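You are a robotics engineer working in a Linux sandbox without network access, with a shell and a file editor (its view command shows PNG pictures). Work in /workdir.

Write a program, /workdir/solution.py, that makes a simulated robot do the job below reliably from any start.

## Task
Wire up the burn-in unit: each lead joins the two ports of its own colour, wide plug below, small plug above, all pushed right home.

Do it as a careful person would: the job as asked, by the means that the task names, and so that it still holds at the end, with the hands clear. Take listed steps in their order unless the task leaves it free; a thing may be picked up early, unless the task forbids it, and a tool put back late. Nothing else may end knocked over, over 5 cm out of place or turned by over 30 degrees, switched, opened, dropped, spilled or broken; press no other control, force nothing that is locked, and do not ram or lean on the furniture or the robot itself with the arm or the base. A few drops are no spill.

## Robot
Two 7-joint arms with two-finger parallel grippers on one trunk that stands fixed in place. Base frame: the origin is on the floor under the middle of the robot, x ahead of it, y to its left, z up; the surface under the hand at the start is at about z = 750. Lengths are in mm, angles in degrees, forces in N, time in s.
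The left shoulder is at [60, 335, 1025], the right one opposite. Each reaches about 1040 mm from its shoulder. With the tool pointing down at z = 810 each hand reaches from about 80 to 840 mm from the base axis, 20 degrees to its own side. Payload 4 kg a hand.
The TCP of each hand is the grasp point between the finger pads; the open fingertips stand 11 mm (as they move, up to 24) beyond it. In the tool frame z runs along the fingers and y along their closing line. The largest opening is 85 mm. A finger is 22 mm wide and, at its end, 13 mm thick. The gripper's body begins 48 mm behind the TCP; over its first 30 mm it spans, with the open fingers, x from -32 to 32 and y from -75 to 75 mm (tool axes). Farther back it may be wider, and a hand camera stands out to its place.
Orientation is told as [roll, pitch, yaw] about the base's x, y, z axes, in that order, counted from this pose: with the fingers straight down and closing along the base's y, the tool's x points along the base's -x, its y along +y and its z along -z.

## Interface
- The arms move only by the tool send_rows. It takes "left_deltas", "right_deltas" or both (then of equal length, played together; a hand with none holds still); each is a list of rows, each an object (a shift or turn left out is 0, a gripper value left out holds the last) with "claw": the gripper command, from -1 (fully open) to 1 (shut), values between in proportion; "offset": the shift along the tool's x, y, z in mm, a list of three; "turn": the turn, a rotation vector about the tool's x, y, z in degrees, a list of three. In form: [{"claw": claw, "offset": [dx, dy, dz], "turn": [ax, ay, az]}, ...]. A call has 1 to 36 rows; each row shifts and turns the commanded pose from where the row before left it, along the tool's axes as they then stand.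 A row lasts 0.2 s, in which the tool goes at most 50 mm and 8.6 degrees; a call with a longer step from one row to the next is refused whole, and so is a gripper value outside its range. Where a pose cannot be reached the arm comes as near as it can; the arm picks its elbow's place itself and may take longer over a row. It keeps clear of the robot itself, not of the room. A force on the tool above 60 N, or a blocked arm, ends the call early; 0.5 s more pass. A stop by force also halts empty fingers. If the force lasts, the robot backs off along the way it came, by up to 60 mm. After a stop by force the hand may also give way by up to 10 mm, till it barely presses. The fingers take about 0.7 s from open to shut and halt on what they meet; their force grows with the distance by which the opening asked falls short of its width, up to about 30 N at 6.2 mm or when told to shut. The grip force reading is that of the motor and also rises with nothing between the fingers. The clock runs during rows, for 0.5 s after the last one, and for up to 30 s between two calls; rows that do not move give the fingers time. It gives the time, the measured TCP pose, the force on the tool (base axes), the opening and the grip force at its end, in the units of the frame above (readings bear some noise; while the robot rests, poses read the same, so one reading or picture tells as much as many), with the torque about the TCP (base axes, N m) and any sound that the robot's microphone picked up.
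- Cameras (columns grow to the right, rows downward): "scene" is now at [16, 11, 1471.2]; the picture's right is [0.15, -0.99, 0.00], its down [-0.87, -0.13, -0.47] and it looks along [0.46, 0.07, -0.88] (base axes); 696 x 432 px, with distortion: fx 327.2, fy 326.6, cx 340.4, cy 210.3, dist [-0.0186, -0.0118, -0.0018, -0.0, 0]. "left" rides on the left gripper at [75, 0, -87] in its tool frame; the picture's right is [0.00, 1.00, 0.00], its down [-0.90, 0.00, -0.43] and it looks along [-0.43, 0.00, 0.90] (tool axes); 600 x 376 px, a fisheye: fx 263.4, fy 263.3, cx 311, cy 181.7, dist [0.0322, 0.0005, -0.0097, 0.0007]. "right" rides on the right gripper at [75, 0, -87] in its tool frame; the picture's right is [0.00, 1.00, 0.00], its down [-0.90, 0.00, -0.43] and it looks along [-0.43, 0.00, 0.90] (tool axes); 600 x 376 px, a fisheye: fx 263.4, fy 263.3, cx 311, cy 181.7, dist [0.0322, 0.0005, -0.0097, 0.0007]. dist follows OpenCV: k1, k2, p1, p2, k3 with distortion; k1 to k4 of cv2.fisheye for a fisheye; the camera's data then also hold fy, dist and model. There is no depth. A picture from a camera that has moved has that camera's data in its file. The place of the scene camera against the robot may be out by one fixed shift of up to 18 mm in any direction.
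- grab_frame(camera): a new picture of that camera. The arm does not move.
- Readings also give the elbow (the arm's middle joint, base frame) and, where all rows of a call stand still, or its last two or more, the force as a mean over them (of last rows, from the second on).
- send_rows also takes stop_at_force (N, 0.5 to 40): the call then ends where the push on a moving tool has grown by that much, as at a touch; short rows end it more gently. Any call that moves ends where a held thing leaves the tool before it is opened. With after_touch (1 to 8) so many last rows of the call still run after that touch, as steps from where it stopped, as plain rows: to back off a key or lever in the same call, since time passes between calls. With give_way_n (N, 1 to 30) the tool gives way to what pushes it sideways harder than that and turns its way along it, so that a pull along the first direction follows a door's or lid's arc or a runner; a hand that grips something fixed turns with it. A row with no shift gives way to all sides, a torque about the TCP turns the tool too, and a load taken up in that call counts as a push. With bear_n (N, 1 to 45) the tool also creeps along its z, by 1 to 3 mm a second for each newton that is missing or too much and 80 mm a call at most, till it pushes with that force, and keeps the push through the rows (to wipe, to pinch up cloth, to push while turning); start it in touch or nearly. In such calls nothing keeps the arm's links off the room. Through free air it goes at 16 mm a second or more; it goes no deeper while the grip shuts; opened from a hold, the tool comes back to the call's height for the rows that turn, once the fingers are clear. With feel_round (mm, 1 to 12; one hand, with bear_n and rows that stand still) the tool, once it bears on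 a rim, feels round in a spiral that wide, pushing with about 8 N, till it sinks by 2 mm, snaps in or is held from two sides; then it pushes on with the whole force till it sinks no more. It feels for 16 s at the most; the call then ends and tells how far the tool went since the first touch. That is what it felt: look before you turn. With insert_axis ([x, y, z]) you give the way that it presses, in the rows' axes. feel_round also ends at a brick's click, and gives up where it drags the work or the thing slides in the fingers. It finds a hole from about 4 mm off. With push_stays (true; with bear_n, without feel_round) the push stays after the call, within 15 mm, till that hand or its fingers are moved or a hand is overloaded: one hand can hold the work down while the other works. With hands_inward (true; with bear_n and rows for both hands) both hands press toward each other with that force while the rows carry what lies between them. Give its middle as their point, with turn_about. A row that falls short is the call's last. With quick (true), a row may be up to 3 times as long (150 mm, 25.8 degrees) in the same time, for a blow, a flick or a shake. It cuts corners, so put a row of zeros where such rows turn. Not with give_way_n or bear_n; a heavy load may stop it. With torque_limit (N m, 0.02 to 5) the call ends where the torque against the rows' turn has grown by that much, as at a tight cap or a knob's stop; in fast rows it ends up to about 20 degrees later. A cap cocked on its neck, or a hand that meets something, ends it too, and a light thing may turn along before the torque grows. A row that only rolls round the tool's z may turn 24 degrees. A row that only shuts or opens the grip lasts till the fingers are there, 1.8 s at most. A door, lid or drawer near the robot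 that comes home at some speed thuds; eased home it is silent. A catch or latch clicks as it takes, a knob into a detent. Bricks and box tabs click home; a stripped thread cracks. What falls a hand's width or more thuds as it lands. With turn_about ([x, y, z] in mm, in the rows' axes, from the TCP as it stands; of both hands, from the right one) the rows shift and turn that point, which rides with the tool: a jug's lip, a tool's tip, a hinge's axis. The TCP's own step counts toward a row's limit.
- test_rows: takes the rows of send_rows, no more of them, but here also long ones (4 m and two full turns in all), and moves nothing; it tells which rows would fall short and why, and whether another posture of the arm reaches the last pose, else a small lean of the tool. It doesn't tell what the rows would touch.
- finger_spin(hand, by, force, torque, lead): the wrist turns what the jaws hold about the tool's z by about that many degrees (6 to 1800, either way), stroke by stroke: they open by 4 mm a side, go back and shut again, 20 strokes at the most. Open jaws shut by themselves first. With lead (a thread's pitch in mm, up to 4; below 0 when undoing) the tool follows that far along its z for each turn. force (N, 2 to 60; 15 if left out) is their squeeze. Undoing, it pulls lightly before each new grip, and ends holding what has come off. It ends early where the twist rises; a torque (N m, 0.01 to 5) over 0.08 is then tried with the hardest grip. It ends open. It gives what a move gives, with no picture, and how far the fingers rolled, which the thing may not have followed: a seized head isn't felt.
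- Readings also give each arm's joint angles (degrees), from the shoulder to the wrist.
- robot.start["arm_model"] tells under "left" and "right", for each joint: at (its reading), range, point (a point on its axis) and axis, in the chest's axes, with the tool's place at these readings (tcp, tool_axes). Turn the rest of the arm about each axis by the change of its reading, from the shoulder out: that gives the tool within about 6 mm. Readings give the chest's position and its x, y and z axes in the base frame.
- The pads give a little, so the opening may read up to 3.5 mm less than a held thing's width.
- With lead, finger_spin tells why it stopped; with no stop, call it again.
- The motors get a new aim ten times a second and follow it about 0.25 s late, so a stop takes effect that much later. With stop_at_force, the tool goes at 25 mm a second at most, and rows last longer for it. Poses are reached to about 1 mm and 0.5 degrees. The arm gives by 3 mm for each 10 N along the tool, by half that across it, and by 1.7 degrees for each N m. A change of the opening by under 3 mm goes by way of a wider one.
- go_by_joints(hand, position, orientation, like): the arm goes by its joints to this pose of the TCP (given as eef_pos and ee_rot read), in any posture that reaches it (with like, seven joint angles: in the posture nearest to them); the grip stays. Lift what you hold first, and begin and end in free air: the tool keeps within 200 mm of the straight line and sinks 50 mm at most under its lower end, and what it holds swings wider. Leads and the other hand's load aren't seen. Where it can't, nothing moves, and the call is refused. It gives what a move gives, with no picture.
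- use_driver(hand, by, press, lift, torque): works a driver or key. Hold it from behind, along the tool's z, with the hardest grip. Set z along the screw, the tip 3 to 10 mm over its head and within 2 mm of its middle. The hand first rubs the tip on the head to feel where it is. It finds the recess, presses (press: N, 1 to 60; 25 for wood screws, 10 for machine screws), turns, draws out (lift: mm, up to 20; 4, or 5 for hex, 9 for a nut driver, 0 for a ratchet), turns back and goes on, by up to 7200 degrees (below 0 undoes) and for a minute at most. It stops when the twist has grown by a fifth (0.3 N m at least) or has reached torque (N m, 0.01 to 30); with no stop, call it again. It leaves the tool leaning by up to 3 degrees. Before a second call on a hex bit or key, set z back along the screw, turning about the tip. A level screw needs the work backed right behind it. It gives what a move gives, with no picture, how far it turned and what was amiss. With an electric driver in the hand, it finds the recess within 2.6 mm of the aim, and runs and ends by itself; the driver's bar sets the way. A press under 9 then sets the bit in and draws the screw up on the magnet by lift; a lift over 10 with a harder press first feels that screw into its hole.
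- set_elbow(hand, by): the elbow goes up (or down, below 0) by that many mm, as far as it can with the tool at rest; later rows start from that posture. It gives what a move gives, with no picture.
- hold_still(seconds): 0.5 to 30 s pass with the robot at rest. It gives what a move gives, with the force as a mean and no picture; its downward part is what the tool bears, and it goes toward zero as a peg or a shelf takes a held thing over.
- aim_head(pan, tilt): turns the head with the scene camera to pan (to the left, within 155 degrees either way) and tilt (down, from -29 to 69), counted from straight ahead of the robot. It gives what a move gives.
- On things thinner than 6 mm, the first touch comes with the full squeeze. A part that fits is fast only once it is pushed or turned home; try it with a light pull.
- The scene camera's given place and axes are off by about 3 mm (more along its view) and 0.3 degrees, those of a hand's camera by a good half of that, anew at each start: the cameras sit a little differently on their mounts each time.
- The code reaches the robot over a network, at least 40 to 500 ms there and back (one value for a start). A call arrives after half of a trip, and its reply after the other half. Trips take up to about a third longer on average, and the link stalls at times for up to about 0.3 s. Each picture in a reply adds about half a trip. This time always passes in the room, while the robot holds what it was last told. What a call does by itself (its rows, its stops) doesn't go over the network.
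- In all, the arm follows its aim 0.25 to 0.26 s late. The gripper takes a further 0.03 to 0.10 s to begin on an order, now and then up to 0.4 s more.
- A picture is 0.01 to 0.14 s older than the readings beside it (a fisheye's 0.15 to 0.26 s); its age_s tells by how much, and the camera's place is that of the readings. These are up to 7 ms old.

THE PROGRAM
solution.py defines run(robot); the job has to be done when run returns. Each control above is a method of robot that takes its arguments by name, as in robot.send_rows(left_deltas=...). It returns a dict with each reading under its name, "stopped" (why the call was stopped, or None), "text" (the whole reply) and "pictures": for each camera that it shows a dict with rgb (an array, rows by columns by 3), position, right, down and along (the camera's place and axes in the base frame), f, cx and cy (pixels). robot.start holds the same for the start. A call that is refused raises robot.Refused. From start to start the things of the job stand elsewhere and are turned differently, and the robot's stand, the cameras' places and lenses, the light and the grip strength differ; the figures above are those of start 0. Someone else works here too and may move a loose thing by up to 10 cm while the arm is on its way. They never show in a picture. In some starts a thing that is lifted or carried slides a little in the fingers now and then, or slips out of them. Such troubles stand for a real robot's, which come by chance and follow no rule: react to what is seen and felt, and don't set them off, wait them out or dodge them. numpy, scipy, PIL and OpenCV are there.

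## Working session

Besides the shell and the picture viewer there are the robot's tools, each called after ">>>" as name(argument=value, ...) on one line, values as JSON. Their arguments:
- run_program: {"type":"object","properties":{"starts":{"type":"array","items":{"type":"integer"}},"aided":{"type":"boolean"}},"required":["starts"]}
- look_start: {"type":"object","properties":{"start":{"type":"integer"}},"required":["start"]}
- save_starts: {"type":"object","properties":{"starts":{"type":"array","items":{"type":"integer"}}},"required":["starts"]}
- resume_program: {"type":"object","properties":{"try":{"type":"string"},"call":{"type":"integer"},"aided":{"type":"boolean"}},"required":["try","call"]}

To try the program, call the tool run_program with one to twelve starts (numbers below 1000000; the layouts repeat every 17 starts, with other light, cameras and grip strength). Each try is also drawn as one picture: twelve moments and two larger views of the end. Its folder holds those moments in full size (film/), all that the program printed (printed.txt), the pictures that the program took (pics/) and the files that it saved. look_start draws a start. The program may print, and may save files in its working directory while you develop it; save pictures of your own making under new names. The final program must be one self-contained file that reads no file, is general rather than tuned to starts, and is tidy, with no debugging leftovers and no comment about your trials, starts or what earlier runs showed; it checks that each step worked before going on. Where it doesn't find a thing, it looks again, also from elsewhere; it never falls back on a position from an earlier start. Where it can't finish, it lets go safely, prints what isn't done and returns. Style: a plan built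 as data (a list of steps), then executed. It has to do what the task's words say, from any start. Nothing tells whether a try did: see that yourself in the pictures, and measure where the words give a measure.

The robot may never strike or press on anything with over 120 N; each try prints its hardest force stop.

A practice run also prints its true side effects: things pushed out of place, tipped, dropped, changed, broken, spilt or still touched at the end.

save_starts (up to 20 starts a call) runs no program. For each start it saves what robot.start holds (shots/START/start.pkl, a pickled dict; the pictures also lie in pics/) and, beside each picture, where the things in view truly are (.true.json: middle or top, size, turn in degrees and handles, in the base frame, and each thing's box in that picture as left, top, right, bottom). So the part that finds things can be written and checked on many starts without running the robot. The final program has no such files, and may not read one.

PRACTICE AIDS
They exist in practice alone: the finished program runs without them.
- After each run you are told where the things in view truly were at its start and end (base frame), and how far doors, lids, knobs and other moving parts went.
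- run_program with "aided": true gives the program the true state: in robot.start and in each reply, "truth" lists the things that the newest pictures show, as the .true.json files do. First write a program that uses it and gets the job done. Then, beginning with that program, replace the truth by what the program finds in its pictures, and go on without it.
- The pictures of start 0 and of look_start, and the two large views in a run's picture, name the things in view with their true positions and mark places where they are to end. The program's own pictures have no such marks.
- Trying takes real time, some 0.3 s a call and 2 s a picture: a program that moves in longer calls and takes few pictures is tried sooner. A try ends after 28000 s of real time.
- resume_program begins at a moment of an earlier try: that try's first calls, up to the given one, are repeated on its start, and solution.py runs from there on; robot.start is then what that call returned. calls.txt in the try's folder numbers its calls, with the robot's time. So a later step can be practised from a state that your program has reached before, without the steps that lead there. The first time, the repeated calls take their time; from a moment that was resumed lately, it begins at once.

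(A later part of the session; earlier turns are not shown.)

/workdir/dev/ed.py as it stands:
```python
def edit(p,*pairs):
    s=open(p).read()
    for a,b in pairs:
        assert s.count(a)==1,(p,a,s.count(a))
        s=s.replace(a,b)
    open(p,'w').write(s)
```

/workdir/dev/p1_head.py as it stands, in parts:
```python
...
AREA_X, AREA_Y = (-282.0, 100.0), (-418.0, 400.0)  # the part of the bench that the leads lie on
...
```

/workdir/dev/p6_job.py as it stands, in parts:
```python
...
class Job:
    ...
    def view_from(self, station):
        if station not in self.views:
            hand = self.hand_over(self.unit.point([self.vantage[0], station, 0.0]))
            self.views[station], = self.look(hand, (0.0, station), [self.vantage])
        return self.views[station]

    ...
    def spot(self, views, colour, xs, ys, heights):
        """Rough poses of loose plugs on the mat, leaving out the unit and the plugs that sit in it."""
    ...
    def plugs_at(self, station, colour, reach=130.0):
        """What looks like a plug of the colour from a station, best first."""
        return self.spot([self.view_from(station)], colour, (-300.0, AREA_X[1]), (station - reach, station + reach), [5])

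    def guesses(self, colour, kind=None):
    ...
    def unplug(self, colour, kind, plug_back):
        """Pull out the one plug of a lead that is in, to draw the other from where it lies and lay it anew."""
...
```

```bash
cd /workdir; cat dev/p9_debug.py; echo ------; cat dev/x9.py; echo ------; cat dev/t_smoke.py; echo -----; cat dev/fake.py; echo ----; cat dev/lg.sh; cat dev/t_anom.py; cat dev/mk9.py
```

```text
# ---- development logging (not part of the final program)
import time as _time, pickle as _pickle
_S = dict(clock=0.0, calls=0, n=0)
_M = None
def _f(v): return "(" + ",".join("%.1f" % x for x in np.ravel(v)) + ")"
def _i(v): return "(" + ",".join("%.0f" % x for x in np.ravel(v)) + ")"
def _log(*a):
    with open("log.txt", "a") as f: print("[%d %.0fs]" % (_S["calls"], _S["clock"]), *a, file=f)
def _wrap(cls, name, after):
    inner = getattr(cls, name)
    def outer(*a, **k):
        r = inner(*a, **k); after(r, *a, **k); return r
    setattr(cls, name, outer)
def _noted(r, self, reply, target=None):
    _S["clock"] = reply["clock"]; _S["reply"] = reply
    h = [l for l in reply["text"].splitlines() if l.startswith("heard")]
    _M.write("%d %.0f %s %s ypr %s miss %s F %s w %.1f %s %s\n" % (_S["calls"], _S["clock"], self.name[0], _f(self.position), _f(reply[self.name + "_ee_rot"][::-1]), _f(self.position - target[0]) if target else "-", _f(self.force), self.width, (reply["stopped"] or "")[:60], " ".join(h))); _M.flush()
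    st = reply["stopped"] or ""
    if (h and h != ["heard: snap"]) or (st and (np.linalg.norm(self.force) > 32 or "grown" not in st and not h)): _log("    !", self.name[0], h, st[st.find(":") + 1:][:60].replace("the force on the tool changed by as much as was asked; the", ""), _i(_S["job"].unit.local(self.position)) if "job" in _S else "", _i(self.force))
_wrap(Hand, "note", _noted)
def _pl(job, p): return "%s %s %s y%.0f p%.0f r%.0f" % (p.colour[:3], p.kind[0], _i(job.unit.local(p.centre)), p.yaw, p.pitch, p.roll) + (" sc%.2f" % p.score if p.score < 0.65 else "")
_wrap(Job, "survey_unit", lambda r, j: (_S.update(job=j), _log("unit", r, _f(j.unit.origin), "%.2f" % j.unit.yaw, "".join(c[0] for k in BODY for c in sorted(NAMES, key=lambda c: j.unit.slots.get((c, k), 0))))))
_wrap(Job, "order_leads", lambda r, j: _log("order", r, "row", j.row))
def _looked(r, j, hand, place, offsets):
    if len(offsets) == 3 and offsets is WIDE_VIEWS: _pickle.dump([(v.picture, hand.fix) for v in r], open('wide%04d.pkl' % _S['calls'], 'wb'))
    if len(offsets) < 3:
        for k, v in enumerate(r): _pickle.dump((v.picture, hand.fix, j.unit.origin, j.unit.yaw), open("%s%04d_%d.pkl" % ("ck" if len(offsets) == 2 else "sv", _S["calls"], k), "wb")); v.file = _S["calls"]
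_wrap(Job, "look", _looked)
def _surveyed(r, j):
    t = " ".join(str(v.file) for v in r)
    if t != _S.get("t"): open("surveys.txt", "a").write("%.0f %s\n" % (_S["clock"], t))
    _S["t"] = t
_wrap(Job, "survey", _surveyed)
def _examined(r, j, hand, guess, offsets):
    _S["n"] += 1
    _pickle.dump(dict(views=[(v.picture, hand.fix) for v in r[0]], colour=guess.colour, point=guess.centre, unit=(j.unit.origin, j.unit.yaw, j.unit.slots), seated=set(j.seated), plugs=[vars(p) for p in r[1]]), open("ex%02d.pkl" % _S["n"], "wb"))
    if not r[1]: _log("ex%d" % _S["n"], guess.colour, _i(j.unit.local(guess.centre)), "nothing")
_wrap(Job, "examine", _examined)
def _found(r, j, c, k=None):
    if r: r.plug.ex = _S["n"]
    else: _log("NOT FOUND", c, k)
_wrap(Job, "find_plug", _found)
def _tag(name):
    def tagged(r, *a):
        for m in r: m.what = name
    return tagged
for _n, _t in (("drag_moves", "drag"), ("lifting_moves", "LIFT"), ("stretching_moves", "STRETCH")): _wrap(Job, _n, _tag(_t))
def _mv(j, p, m):
    g = m.grip; w = getattr(m, "what", "plug"); w = "lay" if w == "LIFT" and m.ending == "plug in" else "HANDOVER" if m.ending == "hand across" else w
    t = "%s %s b%.0f" % (m.hand.name[0], w, g.behind)
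    sl = (g.landing - g.position) @ turn(p.yaw)[:, 0]
    t += (" sl%.0f" % sl if abs(sl) > 1 else "") + (" z%.0f" % (g.position[2] - 774) if g.position[2] > 776 else "") + " c%.1f" % g.cost
    if m.spot is not None and w != "drag": t += " >%s h%.0f C%.1f" % (_i(j.unit.local(m.spot)[:2]), wrap(tool_yaw(m.route[-1][1]) - tool_yaw(g.axes) + g.forward), m.cost)
    return t
_wrap(Job, "choose", lambda r, j, p, ms, most=None: r is None and _log("ex%d" % _S["n"], _pl(j, p), "NO MOVE", len(ms), most or ""))
def _picked(r, j, p, m):
    _log("ex%d" % getattr(p, "ex", 0), _pl(j, p), "|", _mv(j, p, m), "ok" if r else "FAIL", "w%.1f" % _S.get("w", -1)); _S.pop("w", 0)
_wrap(Job, "take_hold", _picked)
_wrap(Job, "carry", lambda r, j, h, *p, **k: r or _log("    SNAG", _i(j.unit.local(h.position)), _i(h.force), "w%.1f" % h.width))
_wrap(Job, "unplug", lambda r, j, c, k, **o: _log("    UNPLUG", c, k, r, "back in" if (c, k) in j.seated else "left out", "w%.1f" % _S.get("w", -1)))
_wrap(Hand, "set_opening", lambda r, h, o: o == 0 and _S.update(w=h.width))
def _sent(r, h, rows, target=None, **o):
    if "feel_round" in o or (o.get("stop_at_force") == PUSH or len(rows) > 15 and o.get("stop_at_force") == TOUCH and abs(np.linalg.norm(rows[0]["offset"]) - 2) < 0.15) and "snap" not in h.sounds:
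        _log("    push" if "stop_at_force" in o else "    FEEL", _f(h.position - (target[0] - 34 * np.array([1, 0, 0]))) if target else _f(h.position), h.sounds, "w %.1f" % h.width, _i(h.force), "" if h.stopped else "unstopped")
_wrap(Hand, "send", _sent)
_wrap(Job, "push_home", lambda r, j, h, p, roll: (r and not roll) or _log("    PUSH", "ok" if r else "FAILED", "roll %.0f w %.1f" % (roll, h.width)))
_wrap(Job, "press_again", lambda r, j, h, p, o: _log("    PRESS AGAIN", p.colour, p.kind, o, r, "w%.1f" % _S.get("w", -1)))
_wrap(Job, "shake_out", lambda r, j, c: _log("    SHAKE OUT", c, r))
_seat = measure_seat
def measure_seat(views, home):
    r = _seat(views, home); _S.setdefault("seats", []).append("%s-%s%s" % (home.colour[:3], home.kind[0], _f(r)))
    if len(_S["seats"]) == 4: _log("seats", *_S.pop("seats"))
    return r
_move = Hand.move
def _filmed(self, *poses, **k):
    """A head picture at the top of a lift."""
    high = [i for i, p in enumerate(poses) if p[0][2] > TABLE_Z + 380]
    if FILM and len(high) == 2 and len(poses) > high[1] + 1:
        if not _move(self, *poses[:high[1] + 1], **k): return False
        cv2.imwrite("hang%04d.png" % _S["calls"], self.robot.grab_frame(camera="scene")["pictures"]["scene"]["rgb"][..., ::-1])
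        poses = poses[high[1] + 1:]
    return _move(self, *poses, **k)
Hand.move = _filmed
FILM = False
_run = run
class _Counting:
    def __init__(self, robot): self._r = robot
    def __getattr__(self, n):
        v = getattr(self._r, n)
        if n in ("start", "Refused"): return v
        def call(**k):
            _S["calls"] += 1
            if _S["clock"] > LIMIT: raise _Enough
            return v(**k)
        return call
def run(robot):
    global _M; _M = open('moves.txt', 'w')
    try: _run(_Counting(robot))
    except _Enough: print("time limit; seated", len(_S["job"].seated))
class _Enough(Exception): pass
LIMIT = 4200
------

# ---- aided experiment: recovery from a resumed moment
def _truths(job):
    T = job.robot.grab_frame(camera="scene").get("truth") or []
    if isinstance(T, dict): T = [t for v in T.values() if isinstance(v, list) for t in v]
    return {t["name"]: t for t in T if isinstance(t, dict) and "name" in t}
def _tell(job, tag):
    t = _truths(job).get(_S["watch"])
    _log("      T", tag, t and "%s t%.0f z%.0f-%.0f" % (_i(job.unit.local(np.array(t["centre"]))[:2]), t.get("tilt", -1), t["foot_top_z"][0] - 750, t["foot_top_z"][1] - 750))
_wrap(Job, "follow", lambda r, j, *a: _tell(j, "end"))
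def _run(robot):
    global LIMIT
    now = robot.start["clock"]; LIMIT = now + 450
    run, call, origin, yaw, slots, fixes = CASES[min(CASES, key=lambda t: abs(t - now))]
    job = _S["job"] = Job(robot)
    job.unit = Unit(np.array(origin), yaw, slots)
    for hand, fix in zip(job.hands, fixes): hand.fix = np.array(fix)
    job.whereabouts = {c: 0.0 for c in NAMES}; job.row = list(NAMES)
    for hand in job.hands: hand.park()
    robot.aim_head(pan=0, tilt=58)
    T = _truths(job)
    for name, t in T.items():
        if name.endswith("plug") and abs(t["centre"][2] - 750 - PORT_XZ[name.split()[1]][1]) < 2: job.seated.add(tuple(name.split()[:2]))
    todo = [c for c in NAMES if job.loose(c) == ["small"] and T.get(c + " small plug", {}).get("foot_top_z", [0, 0])[1] > 760.5]
    _log(run, call, job.seated, todo)
    for c in todo[:1]:
        _S["watch"] = c + " small plug"; _tell(job, "start")
        job.whereabouts[c] = job.unit.local(np.array(T[_S["watch"]]["centre"]))[1]
        job.connect(c)
    print(run, call, sorted(job.seated))
------
import sys,glob,pickle,time,os; sys.path.insert(0,'.'); sys.path.insert(0,'dev')
import numpy as np
import solution as S
from solution import *
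os.chdir('/tmp')
run='/workdir/runs/020_start52'
class FakeRobot:
    class Refused(Exception): pass
    def __init__(s):
        s.pos={'left':np.array([340.,490,1040]),'right':np.array([340.,-490,1040])}; s.ax={k:tool_pose(0) for k in s.pos}; s.w={k:85. for k in s.pos}; s.start=s.reply(); s.held=16.
    def reply(s,text=''):
        r=dict(stopped=None,text=text,clock=0)
        for k in s.pos:
            r[k+'_eef_pos']=s.pos[k]; r[k+'_ee_rot']=Rotation.from_matrix(s.ax[k]@TOOL_DOWN).as_euler('xyz',degrees=True); r[k+'_width']=s.w[k]; r[k+'_force']=np.zeros(3)
        return r
    def send_rows(s,**k):
        for n in s.pos:
            for row in k.get(n+'_deltas',[]):
                s.pos[n]=s.pos[n]+s.ax[n]@np.array(row.get('offset',[0,0,0])); s.ax[n]=s.ax[n]@Rotation.from_rotvec(row.get('turn',[0,0,0]),degrees=True).as_matrix()
                if 'claw' in row: s.w[n]=max((1-row['claw'])*42.5,s.held)
        return s.reply('heard: snap' if k.get('stop_at_force')==PUSH else '')
    def test_rows(s,**k): return dict(text='every row is in reach')
    def go_by_joints(s,hand,position,orientation,like): s.pos[hand]=np.array(position); s.ax[hand]=tool_pose(orientation[2]); return s.reply()
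S._M=open('/tmp/m.txt','w')
R=FakeRobot(); j=Job(R)
lines=[l.split() for l in open(run+'/surveys.txt')]
L=lines[2][1:]
V=[]
for f in L:
    p,fix,o,yaw=pickle.load(open(run+'/sv%04d_0.pkl'%int(f),'rb')); V.append(View(p,fix)); V[-1].file=f
d=pickle.load(open(run+'/ex09.pkl','rb'))
j.unit=Unit(*d['unit']); S._S['job']=j
V.sort(key=lambda v:j.unit.local(v.centre)[1])
j.view_from=lambda st: V[STATIONS.index(st)]
t=time.time(); j.survey_leads(); print(j.row,time.time()-t)
views=[View(*v) for v in d['views']]
j.look=lambda hand,place,offsets: views
print(d['colour'],[ (p['kind'],p['centre']) for p in d['plugs']])
c=d['colour']
j.guesses=lambda colour,kind=None: iter([Plug(**{k:v for k,v in d['plugs'][0].items() if k!='ex'})])
for fn in (lambda:j.plug_first(c),lambda:j.unplug(c,'wide',True),lambda:j.draw_back('red')):
    t=time.time(); print(fn(),j.seated,time.time()-t)
pl=Plug(**{k:v for k,v in d['plugs'][0].items() if k!='ex'})
s=j.find_plug(c,pl.kind); g=j.usable(c,s.grips()); t=time.time()
print(len(g),len(j.stretching_moves(s.plug,g)),time.time()-t)
print(j.choose(s.plug,j.stretching_moves(s.plug,g)))
R.held=12.3; print(j.plug_second(c,pl.kind))
print(len(build_plan(j)))
print(open('/tmp/log.txt').read()[-1500:])
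-----
import sys,pickle,os,glob,time; sys.path.insert(0,'/workdir'); sys.path.insert(0,'/workdir/dev')
exec(open('/workdir/dev/t_smoke.py').read().split("S._M=open")[0])
S._M=open('/tmp/m.txt','w')
def job_at(run,t,ex=1):
    run='/workdir/runs/'+run
    L=min((l.split() for l in open(run+'/surveys.txt')),key=lambda l:abs(float(l[0])-t))[1:]
    R=FakeRobot(); j=Job(R); V=[]
    for f in L:
        p,fix,o,yaw=pickle.load(open(run+'/sv%04d_0.pkl'%int(f),'rb')); V.append(View(p,fix)); V[-1].file=f
    d=pickle.load(open(run+'/ex%02d.pkl'%ex,'rb'))
    j.unit=Unit(*d['unit']); S._S['job']=j; j.seated=set(d['seated'])
    V.sort(key=lambda v:j.unit.local(v.centre)[1])
    j.view_from=lambda st: V[STATIONS.index(st)]
    j.whereabouts={c:0. for c in NAMES}
    return j
----
#!/bin/bash
grep -v "unit True\|order" /workdir/runs/$1/log.txt | sed 's/^\[[0-9]* \([0-9]*\)s\]/\1/; s/ p-\?0 r0//' | grep -v "drag b.* ok"
import sys,re,glob,numpy as np
for d in sorted(glob.glob('/workdir/runs/%s_*'%sys.argv[1])):
    out=[];prev=None;big=0
    for l in open(d+'/moves.txt'):
        m=re.match(r'(\d+) (\d+) (\w) \((.*?)\) ypr \((.*?)\) miss (-|\(.*?\)) F \((.*?)\) w (\S+) (.*)',l)
        F=np.linalg.norm(eval('('+m[7]+')')); miss=0 if m[6]=='-' else np.linalg.norm(eval(m[6])); st=m[9].strip()
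        big=max(big,F)
        if (miss>9 and not st.startswith('stop')) or (F>4.5 and 'snap' not in st and 'FEEL' not in st) or ('heard' in st and 'snap' not in st):
            out.append(l.strip()[:150])
    print('==',d[-12:],len(out),'maxF %.0f'%big)
    for l in out[:int(sys.argv[2]) if len(sys.argv)>2 else 6]: print('   ',l)
import pickle,glob,re
cases={}
for run,call in [('022_start60',223),('022_start68',240),('022_start64',193),('022_start75',779),('023_start73',193),('023_start60',198),('022_start72',436),('022_start65',473),('022_start65',579),('022_start75',876)]:
    fixes={}
    for f in sorted(glob.glob(f'runs/{run}/sv*.pkl')):
        p,fix,o,y=pickle.load(open(f,'rb')); fixes.setdefault(tuple(map(float,fix.round(4))),[]).append(p['position'][1])
    F=sorted(fixes,key=lambda k:-sum(fixes[k])/len(fixes[k]))
    d=pickle.load(open(f'runs/{run}/ex01.pkl','rb'))
    t=float(open(f'runs/{run}/calls.txt').read().splitlines()[call-1].split()[1])
    cases[t]=(run,call,[float(v) for v in o],float(y),d['unit'][2],F)
    print(run,call,t)
open('dev/x9c.py','w').write('\nCASES = '+repr(cases)+'\n')
```

```bash
cd /workdir; cat dev/p5_hand.py dev/p4_grip.py dev/p3_floor.py
```

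```text
# ---------------------------------------------------------------- the hands

POSTURE = [-35.0, 42.0, -70.0, 105.0, -135.0, -65.0, -60.0]  # elbow out, the wrist free to turn either way
SHOULDER = np.array([60.0, 335.0, 1025.0])
WRIST_BEHIND_TCP = 310.0
SPAN = (242.0, 722.0)  # how near to its shoulder a wrist gets, and how far from it
TRAVEL_Z = TABLE_Z + 230.0
WIDE_OPEN = 85.0


class Hand:
    """One arm with its gripper and camera."""

    def __init__(self, robot, name):
        self.robot, self.name = robot, name
        self.side = 1.0 if name == "left" else -1.0
        self.shoulder = SHOULDER * [1.0, self.side, 1.0]
        self.berth = np.array([340.0, 490.0 * self.side, TRAVEL_Z + 60.0])
        self.fix = np.zeros(6)
        self.sounds = ""
        self.shut = False
        self.note(robot.start)

    def note(self, reply, target=None):
        """Take in a reply, and keep track of the pose that the arm is being told to hold."""
        self.stopped = reply["stopped"]
        self.position = np.array(reply[self.name + "_eef_pos"], float)
        self.axes = tool_pose(*reply[self.name + "_ee_rot"][::-1])
        self.width = reply[self.name + "_width"]
        self.force = np.array(reply.get(self.name + "_mean force", reply[self.name + "_force"]), float)
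        self.sounds += " ".join(line for line in reply["text"].splitlines() if line.startswith("heard"))
        self.aim = self.position, self.axes
        if target is not None and not self.stopped:
            miss = self.position - target[0]
            twist = Rotation.from_matrix(self.axes @ target[1].T).as_rotvec()
            if np.linalg.norm(self.force) > 3.5:
                self.aim = target
            elif np.linalg.norm(miss) < 8.0 and np.linalg.norm(twist) < 0.05:
                self.aim = target[0] + 0.5 * miss, Rotation.from_rotvec(0.5 * twist).as_matrix() @ target[1]

    def yaw_of(self, axes):
        """The tool's yaw, counted within the range that this wrist turns through."""
        return wrap(tool_yaw(axes) + 30.0 * self.side) - 30.0 * self.side

    def spans(self, position, axes=TOOL_DOWN, margin=0.0):
        """Whether the pose, or each of many positions, is at a distance that the arm can take up."""
        distance = np.linalg.norm(position - WRIST_BEHIND_TCP * axes[:, 2] - self.shoulder, axis=-1)
        return (distance > SPAN[0] + margin) & (distance < SPAN[1] - margin)

    def eased(self, position, axes):
        """The pose, leaning to or from the shoulder just enough for the arm to span it."""
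        hinge = turn(heading(position - self.shoulder))[:, 1]
        for lean in (0.0, 8.0, -8.0, 16.0, -16.0, 24.0, -24.0, 32.0, -32.0):
            leaning = Rotation.from_rotvec(lean * hinge, degrees=True).as_matrix() @ axes
            if self.spans(position, leaning):
                return position, leaning
        return position, axes

    def rows(self, poses, step, swing=8.0):
        """The rows that lead through the poses; the wrist never turns past pointing backward."""
        rows, (position, axes) = [], self.aim
        for to_position, to_axes in poses:
            shift = to_position - position
            twist = Rotation.from_matrix(axes.T @ to_axes).as_rotvec(degrees=True)
            if abs(self.yaw_of(to_axes) - self.yaw_of(axes)) > 180.0:
                twist *= 1.0 - 360.0 / np.linalg.norm(twist)
            count = int(np.ceil(max(1, np.linalg.norm(shift) / step, np.linalg.norm(twist) / swing)))
            for i in range(count):
                now = axes @ Rotation.from_rotvec(twist * i / count, degrees=True).as_matrix()
                rows.append({"offset": (shift @ now / count).tolist(), "turn": (twist / count).tolist()})
            position, axes = to_position, to_axes
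        return rows

    def send(self, rows, target=None, **options):
        for first in range(0, len(rows), 36):
            reply = self.robot.send_rows(**{self.name + "_deltas": rows[first:first + 36]}, **options)
            self.note(reply, target if first + 36 >= len(rows) else None)
            if self.stopped:
                return False
        return True

    def move(self, *poses, step=40.0, opening=None, rest=0, **options):
        """Go through the poses, each (position, axes); False if the move was stopped."""
        rows = self.rows(poses, step) + [{} for _ in range(rest)]
        if opening is not None:
            rows[0]["claw"] = 1.0 - opening / 42.5
        return self.send(rows, poses[-1], **options)

    def settle(self, position, axes):
        """Come to rest closely on a pose that the hand has about reached."""
        for _ in range(3):
            if np.linalg.norm(self.position - position) < 0.9:
                break
            self.move((position, axes))

    def shift(self, offset, **options):
        return self.move((self.aim[0] + offset, self.aim[1]), **options)

    def rise(self, z, **options):
        return self.aim[0][2] >= z or self.shift((z - self.aim[0][2]) * UP, **options)

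    def can_reach(self, *poses):
        rows = self.rows(poses, 1000.0, 90.0)
        return "every row is in reach" in self.robot.test_rows(**{self.name + "_deltas": rows})["text"]

    def travel(self, position, yaw=0.0):
        """Go high over the table to the position, in a posture with the elbow out."""
        self.rise(TRAVEL_Z - 20.0)
        try:
            self.note(self.robot.go_by_joints(hand=self.name, position=[float(v) for v in position],
                                              orientation=[0.0, 0.0, float(yaw)], like=POSTURE))
        except self.robot.Refused:
            self.move((position, tool_pose(yaw)))

    @property
    def parked(self):
        return np.linalg.norm(self.position - self.berth) < 20.0

    def park(self):
        if not self.parked:
            self.travel(self.berth)

    def set_opening(self, opening):
        self.shut = opening == 0.0
        self.send([{"claw": 1.0 - opening / 42.5}], self.aim)

    def look(self):
        return View(self.robot.grab_frame(camera=self.name)["pictures"][self.name], self.fix)

    def look_from(self, position, axes):
        self.move((position, axes), opening=WIDE_OPEN, rest=2)
        return self.look()


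# ---------------------------------------------------------------- the grips

FINGER_LENGTH, FINGER_THICKNESS, TIP_BEYOND_TCP = 22.0, 13.0, 24.0
HAND_POINTS = np.concatenate([  # fingers, knuckles, body and camera, in the tool frame
    grid(xs, ys, zs).reshape(-1, 3) for xs, ys, zs in (
        ([-11, 0, 11], [-26, -13, 13, 26], [24, 10, -5]), ([-16, 0, 16], [-50, -30, 30, 50], [-20, -35]),
        ([-32, 0, 32], [-68, -35, 0, 35, 68], [-48, -65]), ([55, 80, 100], [-25, 0, 25], [-68, -90]))])


@dataclass
class Grip:
    """The fingers come down at the landing, slide along the lead to the position and shut there."""
    landing: np.ndarray
    position: np.ndarray
    axes: np.ndarray
    opening: float
    behind: float  # how far along the lead it is behind the plug's middle
    forward: float  # the heading of what it holds, towards that plug's tip
    cost: float
    for_plugging: bool = False

    def facing(self, forward):
        """The upright tool that gives what it holds this heading."""
        return tool_pose(tool_yaw(self.axes) + forward - self.forward)

    def leaning(self, angle):
        """The same grip with the tool leaning along the lead, and a corner of the fingertips doing the work."""
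        axes = self.axes @ turn(0.0, angle)
        corner = np.array([-np.sign(angle) * FINGER_LENGTH / 2, 0.0, TIP_BEYOND_TCP])
        position = self.position + self.axes @ (corner * [0.3, 0.0, 1.0]) - axes @ corner
        return Grip(position, position, axes, self.opening, self.behind, self.forward, self.cost + 0.5)


@dataclass
class Hold:
    """A plug in the fingers, with the pose that the hand had when they shut."""
    plug: Plug
    grip: Grip
    position: np.ndarray
    axes: np.ndarray

    @property
    def tip(self):
        """The plug's tip in the tool frame; the fingers have centred it."""
        reach = BODY[self.plug.kind][0] / 2 + SHELL[self.plug.kind][0]
        return (self.plug.point([reach, 0.0, 0.0]) - self.position) @ self.axes * [1.0, 0.0, 1.0]

    @property
    def lean(self):
        """The pitch of the tool that makes the plug level."""
        forward = self.plug.axes[:, 0] @ self.axes
        return -float(np.degrees(np.arctan2(forward[2], -forward[0])))

    def pose(self, tip, yaw, roll=0.0):
        """The hand's pose that brings the plug's tip to this point, level and with this heading."""
        axes = turn(yaw, 0.0, roll) @ tool_pose(0.0, self.lean)
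        return tip - axes @ self.tip, axes

    def edgewise(self, opening):
        """Whether fingers at this opening hold the plug by its flat faces."""
        return abs(opening - BODY[self.plug.kind][2]) < 1.5

    def across(self, opening):
        """Whether fingers at this opening hold the plug across its width, straight or aslant."""
        _, width, height = BODY[self.plug.kind]
        return width - 1.2 < opening < np.hypot(width, height) + 0.8

    def rolls(self, opening):
        """The rolls of the hand that may set the plug straight, the likeliest first: aslant, it is wider."""
        back = -20.0 if self.plug.roll > 0.0 else 20.0
        return [0.0] if opening < BODY[self.plug.kind][1] + 0.9 else [back, -back]


def near_cable(points, cable):
    return np.linalg.norm(points[:, None, :2] - cable[:, :2], axis=2).min(1) < 4.6


def plan_grips(chart, others, middle, frame, size, behind, slides):
    """The ways to shut the fingers on a thing of this width and height, priced by what else they would meet."""
    width, height = size
    thin = height <= CABLE
    near = others & (np.linalg.norm((chart.points - middle)[:, :2], axis=1) < 75.0)
    u, v, level = ((chart.points[near] - middle) @ frame + [0.0, 0.0, height / 2]).T
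    v = np.abs(v)
    bulky = chart.bulky[near] & (level > -2.0) & (level < 22.0)
    lying = ~bulky & (level > -3.0) & (level < 5.0)
    raised = ~bulky & (level >= 5.0)
    dip = FINGER_LENGTH / 2 * abs(frame[2, 0])

    def area(things, start, end, inner, outer):
        along = np.abs(u - (start + end) / 2) < abs(end - start) / 2 + FINGER_LENGTH / 2 + 1.0
        return (things & along & (v >= inner) & (v <= outer)).sum() * CELL ** 2 / 100.0

    grips = []
    for opening in width + np.array([7.0, 13.0, 22.0]):
        inner, outer = opening / 2 - 1.0, opening / 2 + FINGER_THICKNESS + 1.0
        for slide in slides:
            under = area(lying, slide, slide, 0.0 if thin else width / 2, outer)
            cost = (0.012 * abs(opening - width - (13.0 if thin else 7.0))
                    + (3.0 * under if thin else 0.3 * min(under, 1.0))
                    + 0.5 * area(raised, slide, slide, inner, outer)
                    + 0.15 * area(raised & (level > 40.0), slide, slide, outer, 50.0)
                    + 6.0 * area(bulky, slide, slide, width / 2 + 1.0, outer)
                    + 2.0 * area(raised & (level < 45.0), slide, slide, 0.0, inner))
            if slide:
                cost += (0.25 + 0.008 * abs(slide) + 0.1 * area(lying | raised, slide, 0.0, width / 2, outer)
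                         + 0.6 * area(bulky, slide, 0.0, width / 2 + 1.0, outer))
            tips = middle + (-6.0 if thin else 1.0 - height / 2) * frame[:, 2]
            floor = 0.4 if thin else CABLE + 0.5 if under > 0.08 else 1.0
            if tips[2] < TABLE_Z + dip + max(floor, 6.5):
                tips[2] = TABLE_Z + dip + floor
            position = tips + TIP_BEYOND_TCP * frame[:, 2]
            landing = position + slide * frame[:, 0] if slide else position
            grips += [Grip(landing, position, frame @ tool_pose(yaw), opening, behind,
                           heading(frame[:, 0]), cost) for yaw in (0.0, 180.0)]
    return grips


def body_grips(chart, plug, cable):
    """Grips on the plug's body. To plug it in, the camera is behind and the fingers take its rear;
    if it stands on edge they take its front, and leave the rear to the other hand."""
    length, width, height = BODY[plug.kind]
    size = (height, width) if plug.on_edge else (width, height)
    pitch = float(np.clip(plug.pitch, -35.0, 35.0)) if abs(plug.pitch) > 7.0 else 0.0
    u, v, h = ((chart.points - plug.centre) @ turn(plug.yaw, plug.pitch)).T
    own = chart.colours == NAMES.index(plug.colour)
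    grey = (chart.colours >= NAMES.index("white")) & ((h < size[1] / 2 + 2.0) | chart.bulky)
    on_plug = (np.abs(v) < size[0] / 2 + 3.0) & (u > -length / 2 - RELIEF_LENGTH) & (u < length / 2 + 12.0)
    on_cable = (np.abs(v) < size[0] / 2 + 2.5) & near_cable(chart.points, cable[:14])
    others = ~((on_plug | on_cable) & (own | grey))
    slides = [0.0] if pitch else np.arange(-42.0, 42.1, 6.0)
    leans = {pitch, min(pitch, max(pitch - 16.0, 0.0))}
    grips = []
    for (behind, price), lean in product(((4.0, 0.0), (9.0, 0.25), (13.0, 0.6), (-8.0, 0.0), (-14.0, 0.2)), leans):
        middle, frame = plug.centre - behind * turn(plug.yaw, pitch)[:, 0], turn(plug.yaw, lean)
        for grip in plan_grips(chart, others, middle, frame, size, behind, slides):
            grip.for_plugging = grip.axes[:, 0] @ frame[:, 0] < 0 and (behind < -10.0 if plug.on_edge else behind > 0.0)
            grip.cost += price + 0.2 * (lean != pitch)
            grips.append(grip)
    return grips


def cable_grips(chart, plug, cable):
    """Grips on the plug's cable, all along it."""
    grips = []
    for k in range(4, len(cable) - 3, 2):
        others = ~near_cable(chart.points, cable[max(k - 7, 0):k + 8])
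        frame = turn(heading(cable[k - 3] - cable[k + 3]))
        behind = BODY[plug.kind][0] / 2 + k * STRIDE
        grips += plan_grips(chart, others, cable[k - 2:k + 3].mean(0), frame, (CABLE, CABLE), behind, [0.0])
    return grips


def is_clear(grip, unit, seated):
    """Whether the hand keeps off the unit, the plugs that sit in it and what lies beyond the leads' area."""
    points = unit.local(np.concatenate([point + HAND_POINTS @ grip.axes.T for point in (grip.landing, grip.position)]))
    x, y, z = points.T
    if ((y < AREA_Y[0]) & (z < 40.0)).any():
        return False
    if any(((x > front - 3) & (z < top + 4) & (np.abs(y) < UNIT_HALF_WIDTH + 5)).any() for front, top in UNIT_TIERS):
        return False
    offsets = [points - unit.local(unit.port(*key)) + [17.0, 0.0, 0.0] for key in seated]
    return not any(((np.abs(offset[:, :2]) < [20.0, 13.0]).all(1) & (offset[:, 2] < 11.0)).any() for offset in offsets)


# ---------------------------------------------------------------- free room

@dataclass
class Lay:
    """Where the far plug of a lead is to rest, and the heading along which the lead runs from there."""
    spot: np.ndarray
    heading: float
    cost: float

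    def point(self, along, height, left=0.0):
        return at_height(self.spot + turn(self.heading) @ [along, left, 0.0], height)


def whole_mat(bare):
    """The cells of 2 mm that belong to the mat, with what lies on it."""
    return cv2.morphologyEx(bare.astype(np.uint8), cv2.MORPH_CLOSE, np.ones((23, 23))) > 0


class Floor:
    """What covers the bench, cell by cell in the unit's frame."""
    STEP = 2.0
    CORNER = np.array([-330.0, AREA_Y[0]])

    def __init__(self, views, unit):
        self.unit = unit
        self.cells = grid(np.arange(self.CORNER[0], 120.0, self.STEP), np.arange(*AREA_Y, self.STEP), [2.0])[:, :, 0]
        points = unit.point(self.cells)
        self.bare = np.zeros(points.shape[:2], bool)
        self.leads = np.zeros((len(NAMES), *points.shape[:2]), bool)
        nearest = np.full(points.shape[:2], np.inf)
        for view in views:
            distance = np.linalg.norm(points - view.centre, axis=2)
            better = (distance < nearest) & (view.sample(view.open_sight, points) > 0.9)
            nearest[better] = distance[better]
            self.bare[better] = view.sample(view.classes == BARE, points[better]) > 0.5
            for index, name in enumerate(NAMES):
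                shown = (view.classes == index) | (view.strands[index] > (0.5 if name == "black" else 0.3))
                self.leads[index, better] = view.sample(shown, points[better]) > 0.5
        self.mat = whole_mat(self.bare)
        self.mat &= (self.cells[..., 0] < -5.0) | (np.abs(self.cells[..., 1]) > UNIT_HALF_WIDTH + 15.0)
        self.leads &= self.mat

    def room(self, colour, points):
        """How far each point of the unit's frame is from the mat's edge and from all but the lead of this colour."""
        own = cv2.dilate(self.leads[NAMES.index(colour)].astype(np.uint8), np.ones((9, 9))) > 0
        taken = (~self.bare | self.leads.any(0)) & ~own
        _, labels, stats, _ = cv2.connectedComponentsWithStats(taken.astype(np.uint8))
        free = self.mat & ~(taken & (stats[labels, cv2.CC_STAT_AREA] > 8))
        distances = self.STEP * cv2.distanceTransform(np.pad(free, 1).astype(np.uint8), cv2.DIST_L2, 3)
        return map_coordinates(distances, np.moveaxis((points - self.CORNER) / self.STEP + 1.0, -1, 0), order=1)

    def heaps(self, colour):
        """The places where most of a lead lies close together, as at its plugs, the fullest first."""
        x, y, _ = np.moveaxis(self.cells, -1, 0)
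        own = self.leads[NAMES.index(colour)] & (x > AREA_X[0]) & (y > AREA_Y[0] + 30.0)
        amount = cv2.GaussianBlur(own.astype(np.float32), (0, 0), 4.0)
        peaks = (amount == maximum_filter(amount, 31)) & (amount > 0.08)
        return self.unit.point(self.cells[peaks][np.argsort(-amount[peaks])])

    def lays(self, colour, anchor=None, taut=False):
        """All ways to lay a lead out, as spots, headings and costs: all flat, or up to its plug in a port."""
        spots = grid(np.arange(-240.0, -70.0, 15.0), np.arange(-375.0, 360.0, 15.0), np.arange(-110.0, 111.0, 10.0))
        spots, headings = spots.reshape(-1, 3)[:, :2], spots.reshape(-1, 3)[:, 2]
        ways = np.stack([np.cos(np.radians(headings)), np.sin(np.radians(headings))], 1)
        along = np.array([-70.0, -40.0, -10.0, 20.0, 55.0, 100.0, 150.0, 200.0, 260.0, 320.0, 370.0])
        wanted = np.array([30.0, 35.0, 50.0, 45.0, 30.0, 20.0, 15.0, 15.0, 15.0, 25.0, 35.0])
        prices = np.array([0.4, 0.7, 1.5, 1.0, 0.4, 0.2, 0.1, 0.1, 0.1, 0.3, 0.8])
        points = spots[:, None] + along[:, None] * ways[:, None]
        lacking = (1.0 - self.room(colour, points) / wanted).clip(0) * prices
        x, y = points[:, -1 if anchor is None else -2].T
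        fits = (x < (-65.0 if anchor is None else -30.0)) & (y > AREA_Y[0] + 40.0) & (y < AREA_Y[1] - 30.0)
        fits &= (points[:, 0, 0] > -268.0) | taut
        if anchor is None:
            costs = lacking.sum(1)
        else:
            onward = self.unit.local(anchor)[:2] - spots
            distances = np.linalg.norm(onward, axis=1)
            bends = np.degrees(np.arccos(((onward * ways).sum(1) / distances).clip(-1, 1)))
            costs = lacking[:, :-3].sum(1) + ((distances - 290.0) / 130.0) ** 2 + (bends / 110.0) ** 2
            fits = (np.abs(distances - 315.0) < 10.0) & (bends < 6.0) if taut else fits & (distances < 310.0)
        return (self.unit.point(np.pad(spots, ((0, 0), (0, 1))))[fits], headings[fits] + self.unit.yaw, costs[fits])
```

```bash
cd /workdir; cat dev/ed.py; python3 - <<'E'
import sys; sys.path.insert(0,'dev')
from ed import edit
edit('dev/t_smoke.py',("j.unplug(c,'wide',True)","j.unplug(c,'wide',plug_back=True)"))
edit('dev/p6_job.py',('''        return self.spot([self.view_from(station)], colour, (-300.0, AREA_X[1]), (station - reach, station + reach), [5])
''','''        ys = station - reach, station + reach
        return self.spot([self.view_from(station)], colour, (-300.0, AREA_X[1]), ys, [5])
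'''))
E
dev/build.sh p9_debug.py; python3 dev/t_smoke.py 2>&1 | tail -30; awk 'length>120{print FILENAME": "FNR}' dev/p[1-6]*.py
grep -n "" runs/032_start89/log.txt | sed -n 1,200p | cut -c1-170
```

```text
def edit(p,*pairs):
    s=open(p).read()
    for a,b in pairs:
        assert s.count(a)==1,(p,a,s.count(a))
        s=s.replace(a,b)
    open(p,'w').write(s)
['green', 'blue', 'purple', 'yellow', 'orange', 'white', 'black', 'red'] 2.678628921508789
green [('small', array([425.16531625,  46.47932878, 753.25      ]))]
True set() 1.9830329418182373
True {('green', 'wide')} 0.19225406646728516
None {('green', 'wide')} 1.5180838108062744
22 132 0.21860837936401367
Move(cost=np.float64(0.2720361148647624), hand=<solution.Hand object at 0x7f2494537750>, grip=Grip(landing=array([424.10755335,  54.50730459, 775.        ]), position=array([424.10755335,  54.50730459, 775.        ]), axes=array([[ 0.13897672, -0.99029565,  0.        ],
       [-0.99029565, -0.13897672,  0.        ],
       [ 0.        ,  0.        , -1.        ]]), opening=np.float64(19.3), behind=-8.0, forward=97.98863801627937, cost=np.float64(0.0), for_plugging=False), route=[(array([424.10755335,  54.50730459, 800.        ]), array([[ 0.13897672, -0.99029565,  0.        ],
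       [-0.99029565, -0.13897672,  0.        ],
       [ 0.        ,  0.        , -1.        ]])), (array([452.26754124,  37.79626843, 800.        ]), array([[ 0.17646841, -0.9843063 ,  0.        ],
       [-0.9843063 , -0.17646841,  0.        ],
       [ 0.        ,  0.        , -1.        ]])), (array([448.73817302,  57.48239451, 788.5       ]), array([[ 0.17646841, -0.9843063 ,  0.        ],
       [-0.9843063 , -0.17646841,  0.        ],
       [ 0.        ,  0.        , -1.        ]]))], spot=array([450.14992031,  49.60794408, 750.        ]), ending='put down')
True
84
[0 0s] NOT FOUND green wide
[0 0s] ex2 gre s (-115,57,3) y98 p-0 r0 | r lay b4 c0.0 >(-195,-300) h60 C1.1 ok w16.0
[0 0s] NOT FOUND green wide
[0 0s] ex2 gre s (-115,57,3) y98 p-0 r0 | r lay b4 c0.0 >(-195,-300) h60 C1.1 ok w16.0
[0 0s]     UNPLUG green wide True back in w16.0
[0 0s] ex3 gre s (-115,57,3) y98 p-0 r0 | l drag b138 c0.0 ok w16.0
[0 0s] ex5 gre s (-115,57,3) y98 p-0 r0 | r plug b4 sl-6 c0.3 ok w12.3
[0 0s] order ['green', 'purple', 'orange', 'blue', 'yellow', 'black', 'white', 'red'] row ['green', 'blue', 'purple', 'yellow', 'orange', 'white', 'black', 'red']

1:[34 75s] unit True (640.1,-60.0,750.0) -0.12 wrbyobpgrywbbgop
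2:[48 101s] order ['green', 'purple', 'orange', 'blue', 'yellow', 'black', 'white', 'red'] row ['green', 'blue', 'purple', 'yellow', 'black', 'orange', 'white', 'red']
3:[63 131s] ex1 blu s (-42,-219,3) y9 p-0 r0 | r drag b138 c0.0 ok w1.9
4:[89 174s] ex2 red s (-76,283,3) y14 p-0 r0 | l drag b138 c0.0 ok w1.3
5:[107 201s]     ! l []    (-180,210,28) (-0,0,2)
6:[110 205s] ex3 whi w (-53,159,4) y-17 p0 r0 | l drag b140 c0.0 FAIL w-1.0
7:[128 236s] ex4 ora s (-101,27,3) y21 p-0 r0 | r drag b82 c0.0 ok w1.3
8:[152 278s] ex5 bla s (-131,174,3) y22 p-0 r0 sc0.60 | l drag b26 c0.1 ok w1.9
9:[187 337s] ex6 yel w (-100,-18,4) y-27 p0 r0 | r drag b60 c0.0 FAIL w0.0
10:[206 369s] ex7 whi w (-78,149,4) y18 p-0 r0 | l drag b116 c0.0 ok w0.9
11:[239 421s] ex8 gre w (-157,-293,4) y28 p-0 r0 | r lay b4 c0.0 >(-225,-75) h-60 C0.3 ok w15.8
12:[264 480s] ex9 gre s (-239,-88,3) y132 p-0 r0 | r plug b4 c0.3 ok w12.7
13:[299 552s] ex10 ora w (-132,83,7) y-14 p2 r3 | l drag b108 c0.1 ok w1.6
14:[323 594s] ex11 blu w (-130,-191,4) y6 p-0 r0 | r drag b68 c0.1 ok w1.8
15:[344 628s] ex12 yel w (-138,14,4) y-39 p0 r0 | r drag b140 c0.0 ok w1.0
16:[388 711s] NOT FOUND purple wide
17:[412 754s] NOT FOUND purple small
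18:[429 787s] ex15 ora w (-175,131,4) y19 p-0 r0 | r lay b4 sl12 c1.0 >(-120,-315) h80 C1.1 ok w15.6
19:[454 873s] ex16 ora s (-111,-304,6) y-111 p14 r-4 NO MOVE 12 1.7
20:[477 919s] ex16 ora s (-111,-304,6) y-111 p14 r-4 | r STRETCH b13 z6 c1.9 >(-180,-315) h-120 C2.4 ok w12.3
21:[498 955s] ex17 ora s (-177,-301,5) y-120 p8 r-2 | r plug b4 z2 c0.8 ok w12.4
22:[537 1039s] ex18 yel w (-105,-328,4) y-92 p8 r1 | r drag b156 z16 c0.1 ok w1.3
23:[575 1120s] ex19 blu w (-168,-184,4) y5 p-0 r0 | r lay b13 z4 c1.3 >(-210,-300) h60 C1.4 ok w15.7
24:[602 1205s] ex20 blu s (-213,-305,3) y-98 p0 r0 | r plug b4 sl6 c0.3 ok w12.3
25:[644 1308s] ex21 yel w (-186,-76,4) y-39 p0 r0 | l lay b4 sl12 c1.5 >(-75,300) h-90 C1.5 ok w16.7
26:[657 1378s]     ! l []    (-19,35,56) (-2,1,1)
27:[657 1378s]     push (6.1,-0.2,-1.4)  w 16.6 (-2,1,1) 
28:[658 1386s]     ! l []  it sank and bears again, or is held from two sides; the com (-16,35,58) (-8,1,1)
29:[658 1386s]     FEEL (624.1,-24.9,807.6)  w 16.6 (-8,1,1) 
30:[660 1392s]     PUSH FAILED roll 0 w 16.6
31:[663 1407s]     ! l []    (-189,-74,29) (-1,-0,-0)
32:[697 1462s] ex22 yel w (-190,-76,4) y-35 p0 r0 | r lay b4 c0.0 >(-225,-60) h60 C0.4 ok w16.3
33:[735 1568s] ex23 yellow (-289,312,5) nothing
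34:[765 1624s] ex24 yellow (-129,50,5) nothing
35:[765 1624s] NOT FOUND yellow small
36:[772 1638s]     ! l ['heard: pop']  (-40,35,53) (0,0,-1)
37:[787 1706s]     UNPLUG yellow wide True back in w16.2
38:[809 1742s] ex25 yellow (-289,310,5) nothing
39:[833 1783s] ex26 yellow (-110,51,5) nothing
40:[833 1783s] NOT FOUND yellow small
41:[839 1797s]     ! l ['heard: pop']  (-41,36,52) (-1,0,0)
42:[854 1865s]     UNPLUG yellow wide True back in w15.9
43:[894 1935s] ex27 yellow (-113,49,5) nothing
44:[894 1935s] NOT FOUND yellow small
45:[902 1950s]     ! l ['heard: pop']  (-41,34,53) (-0,0,1)
46:[919 2020s]     UNPLUG yellow wide True back in w16.1
47:[941 2056s] ex28 yellow (-290,312,5) nothing
48:[965 2097s] ex29 yellow (-110,51,5) nothing
49:[965 2097s] NOT FOUND yellow small
50:[971 2110s]     ! l ['heard: pop']  (-40,35,52) (-0,1,0)
51:[986 2178s]     UNPLUG yellow wide True back in w16.0
52:[1008 2213s] ex30 yellow (-290,312,5) nothing
53:[1032 2253s] ex31 yellow (-108,52,5) nothing
54:[1032 2253s] NOT FOUND yellow small
55:[1039 2267s]     ! l ['heard: pop']  (-41,35,51) (1,-0,-1)
56:[1055 2336s]     UNPLUG yellow wide True back in w16.2
57:[1095 2407s] ex32 yellow (-113,49,5) nothing
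58:[1095 2407s] NOT FOUND yellow small
59:[1101 2421s]     ! l ['heard: pop']  (-41,35,52) (0,0,0)
60:[1116 2494s]     UNPLUG yellow wide True back in w16.2
61:[1143 2546s] ex33 yellow (-289,312,5) nothing
62:[1173 2601s] ex34 yellow (-106,52,5) nothing
63:[1173 2601s] NOT FOUND yellow small
64:[1179 2615s]     ! l ['heard: pop']  (-41,35,52) (-1,-0,0)
65:[1195 2689s]     UNPLUG yellow wide True back in w15.8
66:[1226 2755s] ex35 yellow (-290,312,5) nothing
67:[1262 2829s] ex36 yellow (-102,54,5) nothing
68:[1262 2829s] NOT FOUND yellow small
69:[1268 2843s]     ! l ['heard: pop']  (-40,35,53) (0,0,-0)
70:[1282 2910s]     UNPLUG yellow wide True back in w16.1
71:[1304 2945s] ex37 yellow (-289,312,5) nothing
72:[1328 2985s] ex38 yellow (-110,52,5) nothing
73:[1328 2985s] NOT FOUND yellow small
74:[1337 3002s]     ! l ['heard: pop']  (-41,35,52) (1,0,1)
75:[1352 3076s]     UNPLUG yellow wide True back in w15.9
76:[1383 3142s] ex39 yellow (-289,312,5) nothing
77:[1419 3216s] ex40 yellow (-106,52,5) nothing
78:[1419 3216s] NOT FOUND yellow small
79:[1428 3233s]     ! l ['heard: pop']  (-40,36,53) (-0,-0,1)
80:[1444 3306s]     UNPLUG yellow wide True back in w16.0
81:[1494 3406s] ex41 yellow (-106,52,5) nothing
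82:[1500 3414s] ex42 yellow (-5,51,5) nothing
83:[1500 3414s] NOT FOUND yellow small
84:[1507 3428s]     ! l ['heard: pop']  (-40,35,53) (-0,-0,1)
85:[1522 3496s]     UNPLUG yellow wide True back in w16.3
86:[1562 3566s] ex43 yellow (-103,54,5) nothing
87:[1562 3566s] NOT FOUND yellow small
88:[1568 3580s]     ! l ['heard: pop']  (-41,35,52) (1,-1,-0)
89:[1584 3651s]     UNPLUG yellow wide True back in w16.0
90:[1615 3706s] ex45 black (-291,4,5) nothing
91:[1634 3739s] ex46 bla w (-151,217,6) y-5 p1 r7 | l lay b4 c0.0 >(-225,15) h60 C0.3 ok w16.0
92:[1668 3846s] ex47 bla s (-254,14,3) y-119 p0 r0 sc0.61 | r plug b4 c0.3 ok w12.6
93:[1711 3933s] ex48 whi w (-215,144,4) y-29 p0 r0 | l lay b4 sl36 c2.0 >(-225,30) h70 C2.0 ok w16.1
94:[1746 4044s] ex50 whi s (-234,11,6) y-115 p11 r1 | l plug b4 z3 c0.3 ok w12.3
95:[1784 4124s] ex51 red w (-159,320,4) y-7 p0 r0 | l lay b4 sl24 c0.8 >(-225,15) h60 C0.9 ok w16.0
```

```bash
cd /workdir; for r in 89:365 89:697 89:699 99:976; do d=runs/032_start${r%:*}; c=${r#*:}; sed -n "$((c-6)),$((c+3))p" $d/calls.txt | cut -c1-130; echo; done; sed -n '700,740p' runs/032_start89/calls.txt | cut -c1-100; dev/lg.sh 032_start99 | tail -40 | cut -c1-170
```

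```text
359 668.5 s send_rows
360 668.7 s grab_frame
361 670.8 s send_rows
362 671.0 s grab_frame
363 673.1 s send_rows
364 673.3 s grab_frame
365 676.3 s send_rows
366 676.5 s grab_frame
367 678.2 s send_rows
368 678.5 s grab_frame

691 1456.4 s send_rows
692 1457.3 s send_rows
693 1458.3 s send_rows
694 1459.8 s send_rows
695 1460.8 s send_rows
696 1461.9 s send_rows
697 1469.8 s send_rows
698 1477.8 s send_rows
699 1485.8 s send_rows
700 1493.8 s send_rows

693 1458.3 s send_rows
694 1459.8 s send_rows
695 1460.8 s send_rows
696 1461.9 s send_rows
697 1469.8 s send_rows
698 1477.8 s send_rows
699 1485.8 s send_rows
700 1493.8 s send_rows
701 1501.7 s send_rows
702 1504.4 s send_rows

970 2239.2 s send_rows
971 2241.9 s send_rows
972 2246.2 s send_rows
973 2247.3 s send_rows
974 2248.6 s send_rows
975 2249.8 s send_rows
976 2254.2 s go_by_joints
977 2256.1 s send_rows
978 2256.3 s grab_frame
979 2257.9 s send_rows

700 1493.8 s send_rows
701 1501.7 s send_rows
702 1504.4 s send_rows
703 1512.3 s send_rows
704 1513.5 s send_rows
705 1518.2 s send_rows
706 1519.2 s send_rows
707 1523.0 s send_rows
708 1524.2 s send_rows
709 1525.5 s send_rows
710 1526.8 s send_rows
711 1529.0 s send_rows
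712 1529.2 s grab_frame
713 1531.3 s send_rows
714 1531.6 s grab_frame
715 1534.4 s send_rows
716 1534.6 s grab_frame
717 1538.5 s go_by_joints
718 1543.1 s go_by_joints
719 1544.4 s send_rows
720 1544.7 s grab_frame
721 1549.5 s go_by_joints
722 1552.4 s go_by_joints
723 1553.7 s send_rows
724 1554.0 s grab_frame
725 1557.0 s go_by_joints
726 1560.7 s go_by_joints
727 1562.1 s send_rows
728 1562.3 s grab_frame
729 1564.4 s send_rows
730 1564.7 s grab_frame
731 1566.3 s send_rows
732 1566.6 s grab_frame
733 1568.3 s send_rows
734 1568.5 s grab_frame
735 1569.9 s send_rows
736 1572.8 s go_by_joints
737 1577.5 s go_by_joints
738 1579.0 s send_rows
739 1579.3 s grab_frame
740 1581.6 s send_rows
2784     ! l []  the held thing left the tool; the commanded pose is now the (-84,30,344) (1,0,-1)
2784     SNAG (-84,30,344) (1,0,-1) w12.2
2870 ex47 bla s (-89,21,7) y25 p1 r2 sc0.52 | l lay b4 z4 c0.2 >(-210,210) h-60 C1.3 ok w12.9
2885     ! l []    (-95,18,354) (0,1,-4)
2885     SNAG (-95,18,354) (0,1,-4) w12.9
2936 ex48 black (-292,-72,5) nothing
2953 ex49 black (-290,-212,5) nothing
3028 ex51 black (-3,99,5) nothing
3028 NOT FOUND black wide
3034 ex52 black (-3,99,5) nothing
3048 ex53 bla s (-188,-431,12) y177 p-3 r1 NO MOVE 0 
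3056 seats pur-w(0.0) gre-w(0.2) ora-s(-0.2) pur-s(0.2)
3060 seats ora-w(1.0) blu-w(0.8) blu-s(0.8) gre-s(1.0)
3063 seats bla-w(4.8) yel-w(1.8) whi-s(0.0) bla-s(inf)
3083     PRESS AGAIN black wide 4.75
3086 seats bla-w(1.5) yel-w(1.5) whi-s(0.5) bla-s(inf)
3102 seats whi-w(0.8) red-w(0.5) red-s(0.8) yel-s(-0.8)
3119 ex54 black (-293,-72,5) nothing
3128 ex55 black (-290,36,5) nothing
3172 NOT FOUND black small
3189     ! l ['heard: pop']  (-41,105,51) (-0,-0,-0)
3198     ! l []    (-47,71,182) (2,2,-2)
3198     SNAG (-47,71,182) (2,2,-2) w15.9
3211     UNPLUG black wide True left out w15.9
3246 ex56 black (-291,-210,5) nothing
3264 ex57 black (-292,-70,5) nothing
3289 ex58 bla w (-71,104,6) y-7 p1 r16 sc0.55 | r lay b4 sl42 c1.4 >(-225,300) h-70 C1.5 ok w16.1
3297     ! r []    (-80,105,190) (2,0,-1)
3297     SNAG (-80,105,190) (2,0,-1) w16.1
3306     ! r []    (-77,105,28) (-1,0,3)
3359 ex60 black (-291,36,5) nothing
3377 ex61 black (-291,198,5) nothing
3393 ex62 black (-291,-70,5) nothing
3410 ex63 black (-290,-212,5) nothing
3488 NOT FOUND black wide
3507 ex67 bla s (-194,-431,9) y6 p0 r6 sc0.64 NO MOVE 0 
3515 seats pur-w(0.0) gre-w(0.0) ora-s(0.0) pur-s(0.0)
3519 seats ora-w(1.0) blu-w(1.0) blu-s(0.8) gre-s(1.0)
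3524 seats bla-w(2.5) yel-w(1.8) whi-s(7.0) bla-s(inf)
3539 seats whi-w(0.8) red-w(0.5) red-s(0.5) yel-s(-0.2)
```

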